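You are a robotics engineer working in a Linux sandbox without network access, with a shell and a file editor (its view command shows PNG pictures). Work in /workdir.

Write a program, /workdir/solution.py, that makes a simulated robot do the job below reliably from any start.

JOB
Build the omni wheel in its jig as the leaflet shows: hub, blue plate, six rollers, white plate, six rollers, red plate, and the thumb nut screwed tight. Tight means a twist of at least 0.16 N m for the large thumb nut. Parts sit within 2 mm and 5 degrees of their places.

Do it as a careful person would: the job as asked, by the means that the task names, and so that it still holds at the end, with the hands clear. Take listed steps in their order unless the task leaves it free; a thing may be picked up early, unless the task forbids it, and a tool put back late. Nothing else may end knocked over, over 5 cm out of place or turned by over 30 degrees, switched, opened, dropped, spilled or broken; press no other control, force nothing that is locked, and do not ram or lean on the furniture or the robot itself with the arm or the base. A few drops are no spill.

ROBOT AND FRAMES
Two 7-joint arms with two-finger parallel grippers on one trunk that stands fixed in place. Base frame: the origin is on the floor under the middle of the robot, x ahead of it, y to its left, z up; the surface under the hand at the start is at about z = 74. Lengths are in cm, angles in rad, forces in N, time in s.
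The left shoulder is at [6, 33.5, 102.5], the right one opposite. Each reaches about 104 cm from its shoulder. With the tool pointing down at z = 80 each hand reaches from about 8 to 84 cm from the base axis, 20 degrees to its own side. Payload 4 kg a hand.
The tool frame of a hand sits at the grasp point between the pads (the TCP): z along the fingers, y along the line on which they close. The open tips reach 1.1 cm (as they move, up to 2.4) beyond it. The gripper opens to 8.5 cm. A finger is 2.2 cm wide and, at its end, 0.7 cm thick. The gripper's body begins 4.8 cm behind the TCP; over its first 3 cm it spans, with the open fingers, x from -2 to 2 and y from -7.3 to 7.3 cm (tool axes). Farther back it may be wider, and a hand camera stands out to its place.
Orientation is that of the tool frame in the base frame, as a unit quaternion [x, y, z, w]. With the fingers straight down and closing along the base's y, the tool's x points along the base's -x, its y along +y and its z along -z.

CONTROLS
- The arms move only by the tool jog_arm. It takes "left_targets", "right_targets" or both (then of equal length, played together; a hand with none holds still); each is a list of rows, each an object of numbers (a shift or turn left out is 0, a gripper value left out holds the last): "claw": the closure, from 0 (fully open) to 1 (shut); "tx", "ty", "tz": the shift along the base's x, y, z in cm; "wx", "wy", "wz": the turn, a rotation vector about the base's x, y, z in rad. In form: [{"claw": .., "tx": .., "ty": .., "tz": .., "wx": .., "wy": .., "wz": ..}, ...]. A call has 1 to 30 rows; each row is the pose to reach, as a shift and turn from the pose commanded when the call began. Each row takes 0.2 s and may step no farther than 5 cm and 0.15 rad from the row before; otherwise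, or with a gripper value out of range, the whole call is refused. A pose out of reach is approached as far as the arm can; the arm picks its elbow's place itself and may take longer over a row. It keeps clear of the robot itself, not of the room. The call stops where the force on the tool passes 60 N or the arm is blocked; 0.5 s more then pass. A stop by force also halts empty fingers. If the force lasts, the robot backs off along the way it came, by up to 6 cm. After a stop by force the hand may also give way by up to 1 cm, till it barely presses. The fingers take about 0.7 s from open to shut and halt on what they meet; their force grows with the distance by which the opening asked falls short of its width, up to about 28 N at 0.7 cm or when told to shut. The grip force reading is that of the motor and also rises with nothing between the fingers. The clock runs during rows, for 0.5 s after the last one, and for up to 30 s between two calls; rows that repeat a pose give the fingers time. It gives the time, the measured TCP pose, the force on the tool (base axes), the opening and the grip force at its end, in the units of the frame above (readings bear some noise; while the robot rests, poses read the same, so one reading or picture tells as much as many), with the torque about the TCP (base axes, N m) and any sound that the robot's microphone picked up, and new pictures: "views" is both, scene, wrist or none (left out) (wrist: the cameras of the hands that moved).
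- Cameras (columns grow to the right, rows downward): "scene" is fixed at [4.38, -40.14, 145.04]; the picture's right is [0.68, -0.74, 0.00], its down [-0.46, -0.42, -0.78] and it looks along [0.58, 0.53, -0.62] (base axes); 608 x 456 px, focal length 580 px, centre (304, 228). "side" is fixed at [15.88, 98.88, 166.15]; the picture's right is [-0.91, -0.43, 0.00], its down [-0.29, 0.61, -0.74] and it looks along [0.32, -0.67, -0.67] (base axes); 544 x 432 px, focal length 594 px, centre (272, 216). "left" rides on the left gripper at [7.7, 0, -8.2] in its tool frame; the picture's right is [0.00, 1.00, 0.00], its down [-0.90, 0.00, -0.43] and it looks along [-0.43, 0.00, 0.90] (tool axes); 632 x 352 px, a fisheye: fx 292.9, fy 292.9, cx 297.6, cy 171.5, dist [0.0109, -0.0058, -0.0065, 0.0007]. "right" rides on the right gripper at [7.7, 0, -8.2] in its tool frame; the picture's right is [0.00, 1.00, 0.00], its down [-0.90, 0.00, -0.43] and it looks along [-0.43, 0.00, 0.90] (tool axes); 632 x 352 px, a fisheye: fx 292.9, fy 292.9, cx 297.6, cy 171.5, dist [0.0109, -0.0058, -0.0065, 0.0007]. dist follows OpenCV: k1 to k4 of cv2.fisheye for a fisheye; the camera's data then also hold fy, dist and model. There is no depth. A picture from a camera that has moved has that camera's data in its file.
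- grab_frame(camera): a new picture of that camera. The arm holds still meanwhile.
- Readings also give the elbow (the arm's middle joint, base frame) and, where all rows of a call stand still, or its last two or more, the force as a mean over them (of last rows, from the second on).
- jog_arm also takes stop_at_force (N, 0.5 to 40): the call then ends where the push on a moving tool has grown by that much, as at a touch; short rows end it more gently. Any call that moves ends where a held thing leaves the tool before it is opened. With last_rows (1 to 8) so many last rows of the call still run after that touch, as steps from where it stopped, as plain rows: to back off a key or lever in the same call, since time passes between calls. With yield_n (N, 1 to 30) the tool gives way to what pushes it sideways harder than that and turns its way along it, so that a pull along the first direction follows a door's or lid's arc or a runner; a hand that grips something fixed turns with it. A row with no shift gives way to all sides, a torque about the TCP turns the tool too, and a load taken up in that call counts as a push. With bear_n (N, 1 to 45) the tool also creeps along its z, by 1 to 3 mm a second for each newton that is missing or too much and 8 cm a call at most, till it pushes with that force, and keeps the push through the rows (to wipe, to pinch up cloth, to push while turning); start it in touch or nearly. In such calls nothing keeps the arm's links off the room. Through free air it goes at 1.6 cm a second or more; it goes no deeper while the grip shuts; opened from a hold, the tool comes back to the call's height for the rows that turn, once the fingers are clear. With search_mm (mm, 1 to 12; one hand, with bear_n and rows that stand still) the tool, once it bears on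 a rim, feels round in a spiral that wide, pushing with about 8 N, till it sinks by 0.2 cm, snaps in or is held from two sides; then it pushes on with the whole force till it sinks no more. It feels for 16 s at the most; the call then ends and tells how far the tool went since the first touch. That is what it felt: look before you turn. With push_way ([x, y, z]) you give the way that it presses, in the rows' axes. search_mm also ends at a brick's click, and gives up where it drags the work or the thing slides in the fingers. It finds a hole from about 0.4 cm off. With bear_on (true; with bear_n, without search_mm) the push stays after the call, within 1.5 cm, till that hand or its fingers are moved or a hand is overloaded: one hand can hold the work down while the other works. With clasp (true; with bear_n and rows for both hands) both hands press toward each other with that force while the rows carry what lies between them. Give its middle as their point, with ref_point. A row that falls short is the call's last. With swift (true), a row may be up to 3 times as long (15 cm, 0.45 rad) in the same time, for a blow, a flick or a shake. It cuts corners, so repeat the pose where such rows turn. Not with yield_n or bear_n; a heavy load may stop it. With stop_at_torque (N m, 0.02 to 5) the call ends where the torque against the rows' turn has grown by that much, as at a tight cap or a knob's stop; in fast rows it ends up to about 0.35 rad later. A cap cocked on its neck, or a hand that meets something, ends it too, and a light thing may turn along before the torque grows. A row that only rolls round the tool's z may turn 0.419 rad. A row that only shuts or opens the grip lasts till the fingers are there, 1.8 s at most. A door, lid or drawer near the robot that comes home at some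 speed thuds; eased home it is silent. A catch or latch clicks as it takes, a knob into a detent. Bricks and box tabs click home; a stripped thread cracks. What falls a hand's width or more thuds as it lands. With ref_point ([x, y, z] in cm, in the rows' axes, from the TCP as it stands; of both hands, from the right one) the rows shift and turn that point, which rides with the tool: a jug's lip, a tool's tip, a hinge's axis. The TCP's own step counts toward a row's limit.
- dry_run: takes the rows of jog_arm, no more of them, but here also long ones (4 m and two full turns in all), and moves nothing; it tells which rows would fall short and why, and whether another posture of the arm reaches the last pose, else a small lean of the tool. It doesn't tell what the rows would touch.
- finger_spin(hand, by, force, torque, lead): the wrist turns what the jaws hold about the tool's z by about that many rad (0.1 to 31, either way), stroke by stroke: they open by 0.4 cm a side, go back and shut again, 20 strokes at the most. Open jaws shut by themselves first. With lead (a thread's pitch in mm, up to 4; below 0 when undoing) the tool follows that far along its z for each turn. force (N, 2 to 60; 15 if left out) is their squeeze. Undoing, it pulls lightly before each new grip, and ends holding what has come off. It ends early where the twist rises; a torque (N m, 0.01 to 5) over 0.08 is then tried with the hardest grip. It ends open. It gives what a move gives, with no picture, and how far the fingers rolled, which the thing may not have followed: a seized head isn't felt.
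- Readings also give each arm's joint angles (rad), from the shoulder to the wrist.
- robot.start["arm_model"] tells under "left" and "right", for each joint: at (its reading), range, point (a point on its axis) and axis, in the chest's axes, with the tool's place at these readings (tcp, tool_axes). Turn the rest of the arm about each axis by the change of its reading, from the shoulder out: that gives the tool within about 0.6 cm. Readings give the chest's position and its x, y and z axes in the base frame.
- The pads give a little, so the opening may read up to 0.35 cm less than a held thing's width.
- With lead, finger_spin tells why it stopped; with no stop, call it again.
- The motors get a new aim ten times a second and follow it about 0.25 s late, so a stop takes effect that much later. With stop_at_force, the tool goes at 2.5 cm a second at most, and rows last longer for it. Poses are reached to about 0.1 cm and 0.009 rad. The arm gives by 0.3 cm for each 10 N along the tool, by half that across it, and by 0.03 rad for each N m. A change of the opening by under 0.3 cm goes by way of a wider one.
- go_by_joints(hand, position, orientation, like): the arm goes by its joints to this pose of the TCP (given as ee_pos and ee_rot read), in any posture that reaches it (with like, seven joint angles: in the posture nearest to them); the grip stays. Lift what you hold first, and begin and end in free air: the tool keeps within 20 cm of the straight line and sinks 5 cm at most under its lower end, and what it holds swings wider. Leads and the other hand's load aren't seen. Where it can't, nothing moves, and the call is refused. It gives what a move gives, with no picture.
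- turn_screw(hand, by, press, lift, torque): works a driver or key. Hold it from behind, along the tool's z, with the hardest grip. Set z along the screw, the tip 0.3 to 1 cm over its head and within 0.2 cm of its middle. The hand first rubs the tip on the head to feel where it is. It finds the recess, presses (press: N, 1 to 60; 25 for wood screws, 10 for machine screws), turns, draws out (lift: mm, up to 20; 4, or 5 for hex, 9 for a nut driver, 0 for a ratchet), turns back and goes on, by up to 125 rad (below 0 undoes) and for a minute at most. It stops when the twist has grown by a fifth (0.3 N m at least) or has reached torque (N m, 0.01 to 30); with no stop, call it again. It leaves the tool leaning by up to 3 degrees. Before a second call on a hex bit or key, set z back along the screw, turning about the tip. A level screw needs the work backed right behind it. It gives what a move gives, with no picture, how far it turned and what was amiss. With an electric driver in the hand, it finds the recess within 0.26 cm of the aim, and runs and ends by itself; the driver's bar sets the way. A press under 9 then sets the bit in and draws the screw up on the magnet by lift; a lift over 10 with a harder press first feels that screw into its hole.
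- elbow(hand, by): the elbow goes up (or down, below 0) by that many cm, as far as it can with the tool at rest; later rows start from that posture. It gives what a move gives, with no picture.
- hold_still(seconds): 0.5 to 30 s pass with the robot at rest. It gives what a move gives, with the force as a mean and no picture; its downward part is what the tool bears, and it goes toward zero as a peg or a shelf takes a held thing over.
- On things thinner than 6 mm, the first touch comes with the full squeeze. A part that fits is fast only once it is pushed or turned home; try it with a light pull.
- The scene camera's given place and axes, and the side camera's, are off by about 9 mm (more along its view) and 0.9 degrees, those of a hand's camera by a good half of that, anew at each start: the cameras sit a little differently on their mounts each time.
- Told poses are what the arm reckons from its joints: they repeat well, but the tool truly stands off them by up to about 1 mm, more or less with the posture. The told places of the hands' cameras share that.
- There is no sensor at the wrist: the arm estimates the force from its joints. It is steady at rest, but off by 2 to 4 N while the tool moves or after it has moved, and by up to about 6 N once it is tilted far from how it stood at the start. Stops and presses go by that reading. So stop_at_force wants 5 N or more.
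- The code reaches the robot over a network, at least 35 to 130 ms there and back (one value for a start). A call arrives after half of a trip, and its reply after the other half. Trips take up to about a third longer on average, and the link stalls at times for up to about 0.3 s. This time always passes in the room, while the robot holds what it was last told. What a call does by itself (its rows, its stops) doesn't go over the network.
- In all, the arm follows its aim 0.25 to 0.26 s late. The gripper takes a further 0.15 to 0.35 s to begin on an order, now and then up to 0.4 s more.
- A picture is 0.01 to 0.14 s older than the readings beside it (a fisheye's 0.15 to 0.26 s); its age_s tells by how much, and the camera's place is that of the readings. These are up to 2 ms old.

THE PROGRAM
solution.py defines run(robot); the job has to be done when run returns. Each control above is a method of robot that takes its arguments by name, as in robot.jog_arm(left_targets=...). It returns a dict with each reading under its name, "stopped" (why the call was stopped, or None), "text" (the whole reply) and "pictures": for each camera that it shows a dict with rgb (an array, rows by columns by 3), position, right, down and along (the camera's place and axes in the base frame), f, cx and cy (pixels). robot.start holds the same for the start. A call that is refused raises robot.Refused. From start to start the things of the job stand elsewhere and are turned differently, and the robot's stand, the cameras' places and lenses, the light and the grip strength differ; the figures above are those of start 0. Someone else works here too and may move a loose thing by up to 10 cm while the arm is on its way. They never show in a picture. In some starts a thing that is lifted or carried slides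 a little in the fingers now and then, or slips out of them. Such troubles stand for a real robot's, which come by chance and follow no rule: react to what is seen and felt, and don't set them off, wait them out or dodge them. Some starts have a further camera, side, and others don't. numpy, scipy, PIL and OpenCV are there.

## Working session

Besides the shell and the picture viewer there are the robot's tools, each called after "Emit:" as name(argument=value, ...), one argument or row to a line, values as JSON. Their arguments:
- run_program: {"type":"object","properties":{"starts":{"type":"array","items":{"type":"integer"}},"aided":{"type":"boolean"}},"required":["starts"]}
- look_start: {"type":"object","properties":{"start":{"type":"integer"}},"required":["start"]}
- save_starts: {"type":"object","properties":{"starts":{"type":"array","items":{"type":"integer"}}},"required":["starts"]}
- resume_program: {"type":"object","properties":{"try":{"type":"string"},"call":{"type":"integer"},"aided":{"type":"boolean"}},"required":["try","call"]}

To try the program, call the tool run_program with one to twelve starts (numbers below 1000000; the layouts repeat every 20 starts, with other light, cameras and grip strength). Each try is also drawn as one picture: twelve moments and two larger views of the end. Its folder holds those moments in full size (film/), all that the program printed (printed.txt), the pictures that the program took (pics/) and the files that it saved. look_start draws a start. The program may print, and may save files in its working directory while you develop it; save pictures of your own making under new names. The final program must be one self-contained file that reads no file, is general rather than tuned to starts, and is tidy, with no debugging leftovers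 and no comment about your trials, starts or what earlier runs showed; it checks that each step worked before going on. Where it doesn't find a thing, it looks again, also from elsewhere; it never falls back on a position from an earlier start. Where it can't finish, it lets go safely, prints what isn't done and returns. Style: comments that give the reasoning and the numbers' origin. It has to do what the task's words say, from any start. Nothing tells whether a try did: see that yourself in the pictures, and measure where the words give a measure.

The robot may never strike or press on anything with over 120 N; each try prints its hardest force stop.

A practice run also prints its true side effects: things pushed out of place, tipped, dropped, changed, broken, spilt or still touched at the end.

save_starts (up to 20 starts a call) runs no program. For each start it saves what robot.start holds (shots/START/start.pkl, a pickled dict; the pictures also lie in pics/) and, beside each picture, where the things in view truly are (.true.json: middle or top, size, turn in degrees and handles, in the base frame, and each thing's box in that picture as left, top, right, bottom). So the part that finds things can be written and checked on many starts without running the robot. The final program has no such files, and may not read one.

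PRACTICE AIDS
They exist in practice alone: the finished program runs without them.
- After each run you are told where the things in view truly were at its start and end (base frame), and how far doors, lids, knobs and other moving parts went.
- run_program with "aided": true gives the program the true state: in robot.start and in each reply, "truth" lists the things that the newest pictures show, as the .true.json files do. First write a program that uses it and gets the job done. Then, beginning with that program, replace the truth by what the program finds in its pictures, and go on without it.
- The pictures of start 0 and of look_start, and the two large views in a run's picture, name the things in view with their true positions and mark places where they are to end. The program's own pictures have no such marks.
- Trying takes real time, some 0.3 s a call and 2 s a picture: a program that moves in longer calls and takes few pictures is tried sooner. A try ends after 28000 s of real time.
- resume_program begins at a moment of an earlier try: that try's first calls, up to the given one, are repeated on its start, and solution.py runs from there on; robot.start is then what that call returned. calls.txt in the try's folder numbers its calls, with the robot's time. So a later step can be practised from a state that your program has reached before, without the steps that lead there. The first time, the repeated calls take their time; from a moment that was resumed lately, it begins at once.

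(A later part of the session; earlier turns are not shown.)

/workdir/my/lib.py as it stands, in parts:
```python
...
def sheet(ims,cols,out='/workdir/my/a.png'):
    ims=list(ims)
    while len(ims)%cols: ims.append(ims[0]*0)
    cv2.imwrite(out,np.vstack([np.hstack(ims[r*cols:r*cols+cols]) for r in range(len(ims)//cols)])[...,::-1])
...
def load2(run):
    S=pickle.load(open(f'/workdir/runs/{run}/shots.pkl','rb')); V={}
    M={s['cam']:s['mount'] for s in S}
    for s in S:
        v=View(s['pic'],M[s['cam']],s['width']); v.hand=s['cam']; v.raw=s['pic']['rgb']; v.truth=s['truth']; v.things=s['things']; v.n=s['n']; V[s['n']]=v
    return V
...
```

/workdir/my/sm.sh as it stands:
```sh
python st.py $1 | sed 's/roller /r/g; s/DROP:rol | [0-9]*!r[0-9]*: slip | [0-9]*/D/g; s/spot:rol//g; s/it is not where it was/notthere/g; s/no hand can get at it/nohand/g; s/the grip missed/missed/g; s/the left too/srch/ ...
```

```bash
cd /workdir/my; sh sm.sh 018 | sed 's/ plate//g; s/thumb //g' | grep -v '^base'
```

```text
40: 34DROP:hub 40ins-hub 43ins-hub 46ins-hub 49ins-hub 52ins-hub 55ins-hub 67held:hub0.50 90DROP:blu 92!blue: slip 98spot:blu+0.94 150!blue: missed 156spot:blu+0.85 402DROP:red 404!red: slip 410spot:red+0.98 438DROP:thu 440!nut: slip 446spot:thu+0.91 OK
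41: 24DROP:hub 28>hub:stopped in r 28!hub: slip 34spot:hub+0.61 51spot:hub-0.28 51spot:hub+0.56 70spot:hub-0.30 70spot:hub+0.60 94held:hub0.55 235DROP:whi 237!white: slip 243spot:whi+0.92 399DROP:thu 401!nut: slip 407spot:thu+0.93 OK
45: 24DROP:hub 61DROP:blu 63!blue: slip 69spot:blu+0.95 198DROP:whi 200!white: slip 206spot:whi+0.88 351DROP:red 353!red: slip 359spot:red+0.90 377DROP:thu 379!nut: slip 385spot:thu+0.92 OK
47: 24DROP:hub 28>hub:stopped in r 28!hub: slip 34spot:hub+0.68 77DROP:blu 79!blue: slip 85spot:blu+0.96 229DROP:whi 231!white: slip 237spot:whi+0.99 356DROP:red 358!red: slip 364spot:red+0.87 400DROP:thu 402!nut: slip 408spot:thu+0.91 415!nut: missed 421spot:thu+0.83 OK
48: 177DROP:whi 179!white: slip 185spot:whi+0.99 359DROP:thu 361!nut: slip 367spot:thu+0.90 374!nut: missed 380spot:thu+0.82 387!nut: missed 393spot:thu+0.76 400!nut: missed 406spot:thu+0.70 OK
49: 30>hub:srch 44DROP:blu 46!blue: slip 52spot:blu+0.95 200DROP:whi 202!white: slip 208spot:whi+0.99 346DROP:thu 348!nut: slip 354spot:thu+0.84 OK
50: 23DROP:hub 25!hub: slip 31spot:hub+0.67 64>hub:the right to 192DROP:whi 194!white: slip 200spot:whi+0.99 331DROP:red 333!red: slip 339spot:red+0.98 379!red: missed 385spot:red+0.88 418DROP:thu 420!nut: slip 426spot:thu+0.94 OK
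55: 24DROP:hub 39>hub:srch 41>hub:srch 43>hub:srch 65DROP:blu 67!blue: slip 73spot:blu+0.94 175!r4: unseated 181+0.85 368DROP:red 370!red: slip 376spot:red+0.96 405DROP:thu 407!nut: slip 413spot:thu+0.93 OK
```

```bash
cd /workdir/my; L(){ awk -F'[][]' -v a=$2 -v b=$3 '$2>=a && $2<=b' ../runs/018_start$1/log.txt | grep -v -E 'settle|==|spot |check' | cut -c1-130; echo; }; L 48 367 420; L 47 408 430; L 40 34 46; L 40 100 150 | grep -v '>' ; python -c "
from lib import *
ims=[]
for run,ns in (('48',[371,410]),('47',[412]),('40',[42]),('41',[32]),('40',[104])):
    V=load2('018_start'+run)
    for n in ns:
        n=min(V,key=lambda k:abs(k-n)); im=np.array(V[n].raw,np.uint8)[:,110:490].copy(); cv2.putText(im,run+':'+str(n),(5,20),0,.6,(255,255,0),2); ims.append(im)
sheet(ims,3)"
```

```text
[367] spot_fallen thumb nut True 0.90 (55.08,8.14,76.16) y82.3 t0.5 
[371] refine thumb nut 0.96 (55.14,8.11,76.20) y82.3 t1.7 
[371] grip left lean0 roll0.3 hold(-0.00,0.00,1.39)
[372]    > jog_arm stopped in row 12 (left hand): FORCE
[374] !! thumb nut: the grip missed
[380] spot_fallen thumb nut True 0.82 (55.08,8.14,76.14) y82.3 t1.5 
[384] refine thumb nut 0.88 (55.04,8.12,76.24) y82.3 t1.1 
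[384] grip left lean0 roll4.5 hold(-0.00,0.00,1.39)
[385]    > jog_arm stopped in row 12 (left hand): FORCE
[387] !! thumb nut: the grip missed
[393] spot_fallen thumb nut True 0.76 (55.05,8.12,76.13) y82.3 t0.8 
[397] refine thumb nut 0.95 (55.07,8.11,76.27) y82.3 t0.4 
[397] grip left lean0 roll0.9 hold(-0.00,0.00,1.39)
[398]    > jog_arm stopped in row 12 (left hand): FORCE
[400] !! thumb nut: the grip missed
[406] spot_fallen thumb nut True 0.70 (55.08,8.14,76.16) y-71.6 t0.4 
[410] refine thumb nut 0.86 (55.11,8.17,76.31) y-71.6 t0.8 
[410] grip left lean0 roll5.0 hold(-0.00,0.00,1.39)
[412] width 3.15
[414] held 0.79 (-0.9,-0.1,1.0) (-0.4,-0.6,-0.0)  base 0.92
[417] insert True (-0.8,0.9,-1.4) lean1

[408] spot_fallen thumb nut True 0.91 (61.39,23.56,76.09) y141.4 t1.1 
[412] refine thumb nut 0.95 (61.40,23.58,76.29) y141.4 t0.8 
[412] grip left lean0 roll0.6 hold(-0.00,0.00,1.39)
[413]    > jog_arm stopped in row 12 (left hand): FORCE
[415] !! thumb nut: the grip missed
[421] spot_fallen thumb nut True 0.83 (61.37,23.62,76.08) y141.4 t1.2 
[425] refine thumb nut 0.93 (61.39,23.56,76.21) y141.4 t1.3 
[425] grip left lean0 roll4.7 hold(-0.00,0.00,1.39)
[427] width 3.15
[429] held 0.72 (-0.1,-0.2,-0.6) (-0.9,0.1,0.0)  base 0.93

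[34] DROP hub 20 25 (56.57,8.27,77.23) y-88.4 t0.2
[39] held 0.71 (3.1,0.2,2.8) (-0.1,-0.3,-0.0) err(-7,-0,11) tt5 base 0.93
[40]    > jog_arm stopped in row 5 (left hand): FORCE
[40] insert False (-3.4,-0.6,13.2) lean0
[42] held 0.74 (-0.4,0.1,0.9) (-0.1,0.2,-0.0) err(-6,0,10) tt5 base 0.91
[43]    > jog_arm stopped in row 3 (left hand): FORCE
[43] insert False (1.4,-0.2,20.0) lean0
[45] held 0.73 (-0.0,-0.0,0.1) (-0.1,0.1,-0.0) err(-6,-0,10) tt5 base 0.91
[46]    > jog_arm stopped in row 3 (left hand): FORCE
[46] insert False (-2.1,-0.2,18.9) lean0

[102] refine blue plate 0.93 (54.12,5.00,80.56) y-90.1 t25.6 err(0,0,0) tt25
[102] grip left lean14 roll4.0 hold(0.00,-0.00,1.07)
[117] width 7.43
[150] !! blue plate: the grip missed
```

View /workdir/my/a.png

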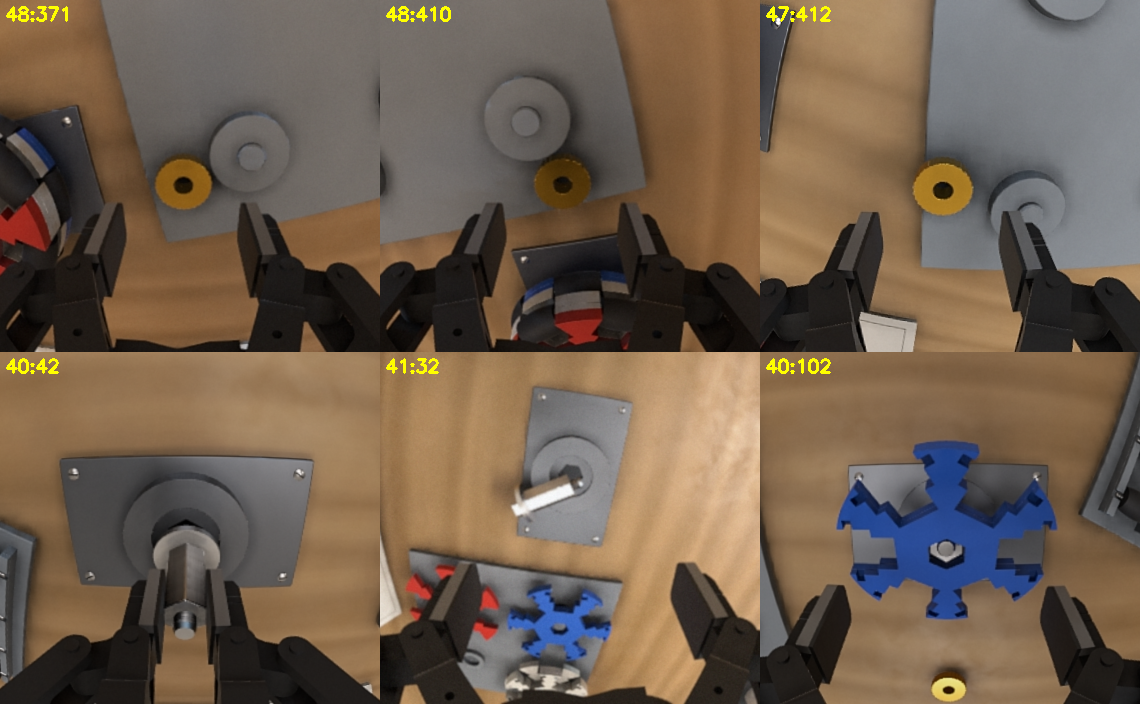

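```bash
cd /workdir && cat my/build.sh && my/build.sh && wc solution.py && awk 'length>120' solution.py | head && python -m pyflakes solution.py 2>&1 | head; sed -n 1,420p solution.py
```

```text
#!/bin/bash
# build.sh [extra files]: concatenates src/*.py and the extras into solution.py
cd /workdir; cat src/*.py "$@" > solution.py; python -m py_compile solution.py && wc -l solution.py
1787 solution.py
 1787 11386 87595 solution.py
python3.13: No module named pyflakes
"""Build the omni wheel in its jig: hub, blue plate, six rollers, white plate,
six rollers, red plate, and the thumb nut screwed tight.

Only the hands' cameras are used. They are calibrated on the fingers that they
show. A thing is first suggested by its colours, then measured by laying a model
of its edges on the pictures. The parts have less play than the arm has error, so
each is measured three times: just before the grip, in the fingers over its seat
in one picture with the wheel, and in its seat after the release.

Job.step does whatever is due from what is known then. So a part that was moved,
slipped out or sits askew is simply looked for, taken and put in again.

Lengths are in cm, angles in rad, forces in N; a pose is a 4 x 4 matrix.
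"""
from bisect import bisect_left
from collections import Counter
from dataclasses import dataclass
from functools import cache, cached_property
from itertools import cycle, islice, pairwise, product
from operator import itemgetter

import cv2
import numpy as np
from numpy.linalg import inv, norm
from scipy.spatial.transform import Rotation

TABLE = 74.0   # the height of its top, as the job states it

# ------------------------------------------------------------------ poses

UP = np.array([0.0, 0.0, 1.0])
SIXTH = np.pi / 3


def pose(place=(0, 0, 0), turn=(0, 0, 0)):
    """A 4 x 4 pose from a place and a rotation vector."""
    T = np.eye(4)
    T[:3, :3] = cv2.Rodrigues(np.array(turn, float))[0]
    T[:3, 3] = place
    return T


def level(x, y, z, yaw=0.0):
    return pose((x, y, z), (0, 0, yaw))


def spin(yaw):
    return level(0, 0, 0, yaw)


def pitch(angle):
    return pose(turn=(0, angle, 0))


def roll(angle):
    return pose(turn=(angle, 0, 0))


def rise(z):
    return level(0, 0, z)


def apply(T, points):
    return np.asarray(points, float) @ T[:3, :3].T + T[:3, 3]


def heading(vector):
    return np.arctan2(vector[1], vector[0])


def yaw_of(T):
    return heading(T[:3, 0])


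def tilt_of(T):
    return np.arccos(np.clip(T[2, 2], -1, 1))


def levelled(T):
    return level(*T[:3, 3], yaw_of(T))


def turn_of(T):
    return Rotation.from_matrix(T[:3, :3]).as_rotvec()


def wrap(angle, period=2 * np.pi):
    return (angle + period / 2) % period - period / 2


def unit(v):
    return v / (norm(v, axis=-1, keepdims=True) + 1e-12)


def apart(A, B):
    """Distance of two poses in the table's plane."""
    return norm(A[:2, 3] - B[:2, 3])


def swing(a, b):
    """The shortest turn that takes direction a into b, as a rotation vector."""
    axis = np.cross(a, b)
    return unit(axis) * np.arctan2(norm(axis), np.dot(a, b))


# ----------------------------------------------------------------- shapes
# A shape gives its edges as seen from an eye (rows of point and tangent), tells
# which points P lie within a margin of it, and has the size of a ball around it.
# The dimensions come from calibrated close-up pictures of the things.

BACKWARD = (1, 1, 1, -1, -1, -1)


def line(a, b, count, trim=0.12):
    """Samples along an edge, short of its corners, where the blur bends it."""
    a, b = np.array(a, float), np.array(b, float)
    along = unit(b - a)
    points = np.linspace(a + trim * along, b - trim * along, count)
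    return np.c_[points, np.tile(along, (count, 1))]


def arc(radius, z, count, first=0.0, span=2 * np.pi):
    a = first + span * (np.arange(count) + 0.5) / count
    return np.c_[radius * np.cos(a), radius * np.sin(a), 0 * a + z, -np.sin(a), np.cos(a), 0 * a]


def moved(T, edges):
    return np.c_[apply(T, edges[:, :3]), edges[:, 3:] @ T[:3, :3].T]


def sixfold(edges, first=0.0):
    return np.vstack([moved(spin(first + k * SIXTH), edges) for k in range(6)])


def outline(corners, z, spacing):
    return np.vstack([line((*a, z), (*b, z), max(2, int(norm(np.subtract(a, b)) / spacing)))
                      for a, b in zip(corners, corners[1:])])


def rectangle(a, b, z, spacing=0.5):
    return outline([(a, -b), (a, b), (-a, b), (-a, -b), (a, -b)], z, spacing)


def hexagon(flat, z, first=0.0):
    side = flat * np.tan(SIXTH / 2)
    return sixfold(line((flat, -side, z), (flat, side, z), 6), first)


def faces_eye(edges, eye):
    """For a level outline run anticlockwise: does the wall under it face the eye?"""
    return np.sum((eye - edges[:, :3]) * np.cross(edges[:, 3:], UP), axis=1) > 0


def near_side(edges, eye):
    return edges[faces_eye(edges, eye)]


def far_side(edges, eye):
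    return edges[~faces_eye(edges, eye)]


def crisp(edges, eye, depth):
    """Leave out edges whose wall shows as a sliver of 0.4 to 4 px (at 293 px to
    the radian): its upper and lower edge blur into one that lies between them."""
    sight = eye - edges[:, :3]
    across = unit(np.cross(sight, edges[:, 3:]))
    wall = 293 * depth * abs(across[:, 2]) / norm(sight, axis=1)
    return edges[~faces_eye(edges, eye) | (wall < 0.4) | (wall > 4)]


def sector(P, first=0.0):
    """Coordinates of points along and across the nearest of six directions."""
    a = wrap(np.arctan2(P[..., 1], P[..., 0]) - first, SIXTH)
    r = np.hypot(P[..., 0], P[..., 1])
    return r * np.cos(a), r * abs(np.sin(a))


def between(values, low, high, margin):
    return (values > low - margin) & (values < high + margin)


def in_disc(P, radius, low, high, margin):
    return (np.hypot(P[..., 0], P[..., 1]) < radius + margin) & between(P[..., 2], low, high, margin)


def in_box(P, a, b, low, high, margin):
    return (abs(P[..., 0]) < a + margin) & (abs(P[..., 1]) < b + margin) & between(P[..., 2], low, high, margin)


def lattice(xs, ys, zs):
    return np.stack(np.meshgrid(xs, ys, zs), axis=-1).reshape(-1, 3)


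@cache
def body(shape):
    """Points strewn evenly throughout a shape."""
    points = np.random.default_rng(0).uniform(-shape.size, shape.size, (100000, 3))
    return points[shape.holds(points, 0.05)][:400]


def middle_of(shape, place):
    return apply(place, body(shape).mean(axis=0))


def lowest(shape, place):
    return apply(place, body(shape))[:, 2].min()


class Fingers:
    """Both fingers at one opening, in the tool's frame."""
    HALF, THICK, LONG = 1.096, 0.66, 3.75
    size = 12.0

    def __init__(self, width):
        self.face = width / 2 + 0.012
        self.tip = self.reach(width)

    @staticmethod
    def reach(width):
        """How far the tips stand beyond the TCP: they swing on links of 5.715 cm."""
        return 2.38 - 5.715 + np.sqrt(5.715 ** 2 - (width / 2 - 0.572) ** 2)

    def silhouette(self, grow=0.0):
        """The part of the pads' outline that stands dark against the room."""
        x, z, edges = self.HALF + grow, self.tip + grow, []
        for y in (self.face, -self.face):
            out = np.sign(y)
            edges += [line((-x, y, z), (x, y, z), 8, 0.4),
                      line((-x, y, z), (-x, y, z - self.LONG), 14, 0.5),
                      line((x - 0.073, y, z - 0.229), (x - 0.073, y + out * self.THICK, z - 0.229), 5)]
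        return np.vstack(edges)

    def edges(self, eye):
        x, z, edges = self.HALF, self.tip, [self.silhouette()]
        for side in (1, -1):
            inner, outer = side * (self.face + 0.146), side * (self.face + self.THICK)
            edges += [line((x, y, z), (x, y, z - self.LONG), 14, 0.4) for y in (inner, outer)]
            edges.append(line((x, inner, z - self.LONG), (x, outer, z - self.LONG), 4))
        return np.vstack(edges)

    def holds(self, P, margin):
        x, out, back = abs(P[..., 0]), abs(P[..., 1]) - self.face, self.tip - P[..., 2]
        pad = (x < self.HALF + margin) & between(out, 0, self.THICK, margin) & between(back, 0.2, self.LONG, margin)
        rib = (x < 0.8 + margin) & between(out, 0.5, 1.5, margin) & between(back, 0.7, 5, margin)
        links = (x < 2 + margin) & between(out, 0.1, 4, margin) & between(back, 4.2, 11, margin)
        return pad | rib | links

    def envelope(self):
        """Points on what may bump: pads, ribs, links, palm, camera, the box opposite it, wrist."""
        sides = np.array([[1], [-1]])
        return np.vstack([
            lattice((-self.HALF, 0, self.HALF), sides * (self.face + np.array([0, self.THICK])),
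                    self.tip - np.array([0, 0.7, 1.5, 2.5, 3.7])),
            *(lattice((-0.7, 0, 0.7), sides * (self.face + out), self.tip - back)
              for out, back in ((1.0, 1.5), (1.2, 2.0), (1.4, 2.5), (1.4, 4.0))),
            lattice((-1.5, 1.5), sides * (self.face + np.array([1, 3])), self.tip - np.array([5.2, 7])),
            lattice((-2, 0, 2), (-3, -1, 1, 3), -4.8),
            lattice((6.5, 8.4, 10.3), (-2, 0, 2), (-7.7, -10, -12)),
            lattice((-3.5, -6), (-2, 0, 2), (-8, -12)),
            lattice(8.5, (-4.5, 0, 4.5), (-14, -17)),
            *(arc(4.5, z, 8)[:, :3] for z in (-9, -14, -20, -26, -32))])


class Plate:
    """A plate: the origin is the middle of its top, x points at a roller's pocket.

    Each pocket narrows inward to a notch for a finger. hole is the angle from a
    pocket to a flat of the hexagonal hole. The white plate has a second star
    under the first, turned by half a pocket."""
    RIM, NOTCH, NOTCH_HALF, STEP, POCKET_HALF, HOLE = 6.05, 2.755, 1.15, 3.975, 1.68, 0.965
    AXLE, SLOT_HALF, SLOT_END = 5.16, 0.24, 2.28
    size = 7.0

    def __init__(self, thick, star, hole, slots):
        self.thick, self.star, self.hole = thick, star, hole
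        w, inner, outer = self.POCKET_HALF, self.AXLE - self.SLOT_HALF, self.AXLE + self.SLOT_HALF
        side = [(self.NOTCH, self.NOTCH_HALF), (self.STEP, self.NOTCH_HALF), (self.STEP, w)]
        if slots:
            side += [(inner, w), (inner, self.SLOT_END), (outer, self.SLOT_END), (outer, w)]
        else:
            side.append((np.sqrt(self.RIM ** 2 - w ** 2), w))
        pocket = outline([(x, -y) for x, y in side[::-1]] + side, 0, 0.22)
        gap = np.arcsin(w / self.RIM) + 0.03
        self.top = np.vstack([sixfold(np.vstack([pocket, arc(self.RIM, 0, 10, gap, SIXTH - 2 * gap)])),
                              hexagon(self.HOLE, 0, hole) * BACKWARD])

    def edges(self, eye):
        return crisp(self.top, eye, 0.9)

    def holds(self, P, margin):
        along, across = sector(P, np.where(P[..., 2] < -self.star, SIXTH / 2, 0) if self.star < self.thick else 0)
        cut = (((along > self.NOTCH + margin) & (across < self.NOTCH_HALF - margin))
               | ((along > self.STEP + margin) & (across < self.POCKET_HALF - margin))
               | (sector(P, self.hole)[0] < self.HOLE - margin))
        return in_disc(P, self.RIM, -self.thick, 0, margin) & ~cut


class Hub:
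    """The hub: the origin is the middle of its foot, x is normal to a flat."""
    FLAT, FLANGE, STUB, SEAT, SHOULDER, STUD, TOP = 0.91, 1.8, 1.0, 1.4, 5.6, 0.45, 6.4
    LYING = np.radians(100)   # its tilt when it rests on flange and shoulder
    size = 7.0

    def edges(self, eye):
        corner = (self.FLAT, self.FLAT * np.tan(SIXTH / 2))
        edges = [arc(self.FLANGE, self.SEAT, 56), hexagon(self.FLAT, self.SHOULDER), arc(self.STUD, self.TOP, 14),
                 sixfold(line((*corner, self.SEAT), (*corner, self.SHOULDER), 12, 0.25))]
        if unit(eye)[2] < 0.7:
            edges += [arc(self.FLANGE, self.STUB, 40), hexagon(self.FLAT, 0),
                      sixfold(line((*corner, 0), (*corner, self.STUB), 3))]
        return np.vstack(edges)

    def holds(self, P, margin):
        shaft = (sector(P)[0] < self.FLAT + margin) & between(P[..., 2], 0, self.SHOULDER, margin)
        flange = in_disc(P, self.FLANGE, self.STUB, self.SEAT, margin)
        return shaft | flange | in_disc(P, self.STUD, 0, self.TOP, margin)


class Nut:
    """The thumb nut, a knurled disc on a collar: the origin is the middle of its top."""
    RIM, BORE, DISC, COLLAR, HIGH = 1.565, 0.5, 0.9, 0.9, 1.3
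    size = 2.5

    def edges(self, eye):
        if eye[2] < -self.DISC:
            return np.vstack([arc(self.RIM, -self.DISC, 48), arc(self.COLLAR, -self.HIGH, 28),
                              arc(self.BORE, -self.HIGH, 20), near_side(arc(self.RIM, 0, 32), eye)])
        return np.vstack([arc(self.RIM, 0, 48), arc(self.BORE, 0, 20), near_side(arc(self.RIM, -self.DISC, 32), eye)])

    def holds(self, P, margin):
        return in_disc(P, self.RIM, -self.DISC, 0, margin) | in_disc(P, self.COLLAR, -self.HIGH, 0, margin)


class Roller:
    """A roller, a barrel on a pin: the origin is its middle, x its axis."""
    BELLY, END, HALF, PIN, PIN_END = 1.085, 0.865, 1.61, 0.2, 2.2
    size = 2.6

    def radius(self, x):
        return self.BELLY - (self.BELLY - self.END) * (x / self.HALF) ** 2

    @staticmethod
    def contour(x, r, slope, eye):
        """Where the lines of sight graze a body turned about x."""
        graze = (r + slope * (eye[0] - x)) / np.hypot(eye[1], eye[2])
        edges = []
        for side in (1, -1):
            a = np.arctan2(eye[2], eye[1]) + side * np.arccos(np.clip(graze, -1, 1))
            along = unit(np.c_[0 * x + 1, slope * np.cos(a), slope * np.sin(a)])
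            edges.append(np.c_[x, r * np.cos(a), r * np.sin(a), along])
        return edges

    def edges(self, eye):
        x = np.linspace(-1, 1, 14) * (self.HALF - 0.12)
        edges = self.contour(x, self.radius(x), -2 * (self.BELLY - self.END) * x / self.HALF ** 2, eye)
        for end in (1, -1):
            rim = arc(self.END, end * self.HALF, 28)[:, [2, 0, 1, 5, 3, 4]]
            # Of an end's rim only the half against the background has contrast.
            toward = unit(rim[:, 1:3]) @ unit(eye[1:])
            edges.append(rim[toward < -0.2] if end * eye[0] > self.HALF else rim[toward > 0.3])
        return np.vstack(edges)

    def holds(self, P, margin):
        x, r = abs(P[..., 0]), np.hypot(P[..., 1], P[..., 2])
        return (((x < self.HALF + margin) & (r < self.radius(x) + margin))
                | ((x < self.PIN_END + margin) & (r < self.PIN + margin)))


class Jig:
    """The jig: the origin is the floor of its socket, level with the base plate's
    top; x runs along the plate and is normal to a flat of the socket."""
    LONG, WIDE, BASE, BOSS, HIGH, RECESS, SOCKET = 7.5, 4.5, 0.4, 3.59, 1.4, 1.97, 0.965
    size = 9.0

    def edges(self, eye):
        return np.vstack([crisp(rectangle(self.LONG, self.WIDE, 0, 0.4), eye, self.BASE),
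                          near_side(arc(self.BOSS, self.HIGH, 60), eye),
                          far_side(arc(self.RECESS, self.HIGH, 40), eye), hexagon(self.SOCKET, Hub.STUB)])

    def holds(self, P, margin):
        hollow = in_disc(P, self.RECESS, Hub.STUB, 9, -margin) | (sector(P)[0] < self.SOCKET - margin)
        return (in_box(P, self.LONG, self.WIDE, -self.BASE, 0, margin)
                | (in_disc(P, self.BOSS, 0, self.HIGH, margin) & ~hollow))


class Tray:
    """The board under the plates: the origin is the middle of its top."""
    LONG, WIDE, THICK = 12.95, 12.45, 1.0
    size = 19.0

    def edges(self, eye):
        return rectangle(self.LONG, self.WIDE, 0)

    def holds(self, P, margin):
        return in_box(P, self.LONG, self.WIDE, -self.THICK, 0, margin)


class Rack:
    """The rollers' rack: the origin is amid the rollers, x runs along their axes."""
    HALF, HIGH, FLOOR, RAIL_TOP, RAIL_END, RAIL = 9.5, 2.25, -1.35, 0.2, 8.5, (1.7, 2.4)
    ROWS, PITCH = (-6.0, 0.0, 6.0), 4.6
    size = 14.0

    def __init__(self):
        self.slots = [level(x, k * self.PITCH, 0) for x in self.ROWS for k in (-1.5, -0.5, 0.5, 1.5)]
        inner, outer = self.RAIL
        rail = np.vstack([line((outer, -2, self.RAIL_TOP), (outer, 2, self.RAIL_TOP), 6),
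                          line((inner, 2, self.RAIL_TOP), (inner, -2, self.RAIL_TOP), 6)])
        self.rails = np.vstack([moved(level(x, k * self.PITCH, 0, turn), rail)
                                for x in self.ROWS for k in (-1, 0, 1) for turn in (0, np.pi)])

    def edges(self, eye):
        return np.vstack([crisp(rectangle(self.HALF, self.HALF, self.FLOOR), eye, 0.9), crisp(self.rails, eye, 1.5)])

    def holds(self, P, margin):
        rail = between(abs(wrap(P[..., 0], self.ROWS[2])), *self.RAIL, margin)
        return (in_box(P, self.HALF, self.HALF, -self.HIGH, self.FLOOR, margin)
                | (rail & in_box(P, self.HALF - 1, self.RAIL_END, self.FLOOR, self.RAIL_TOP, margin)))
```

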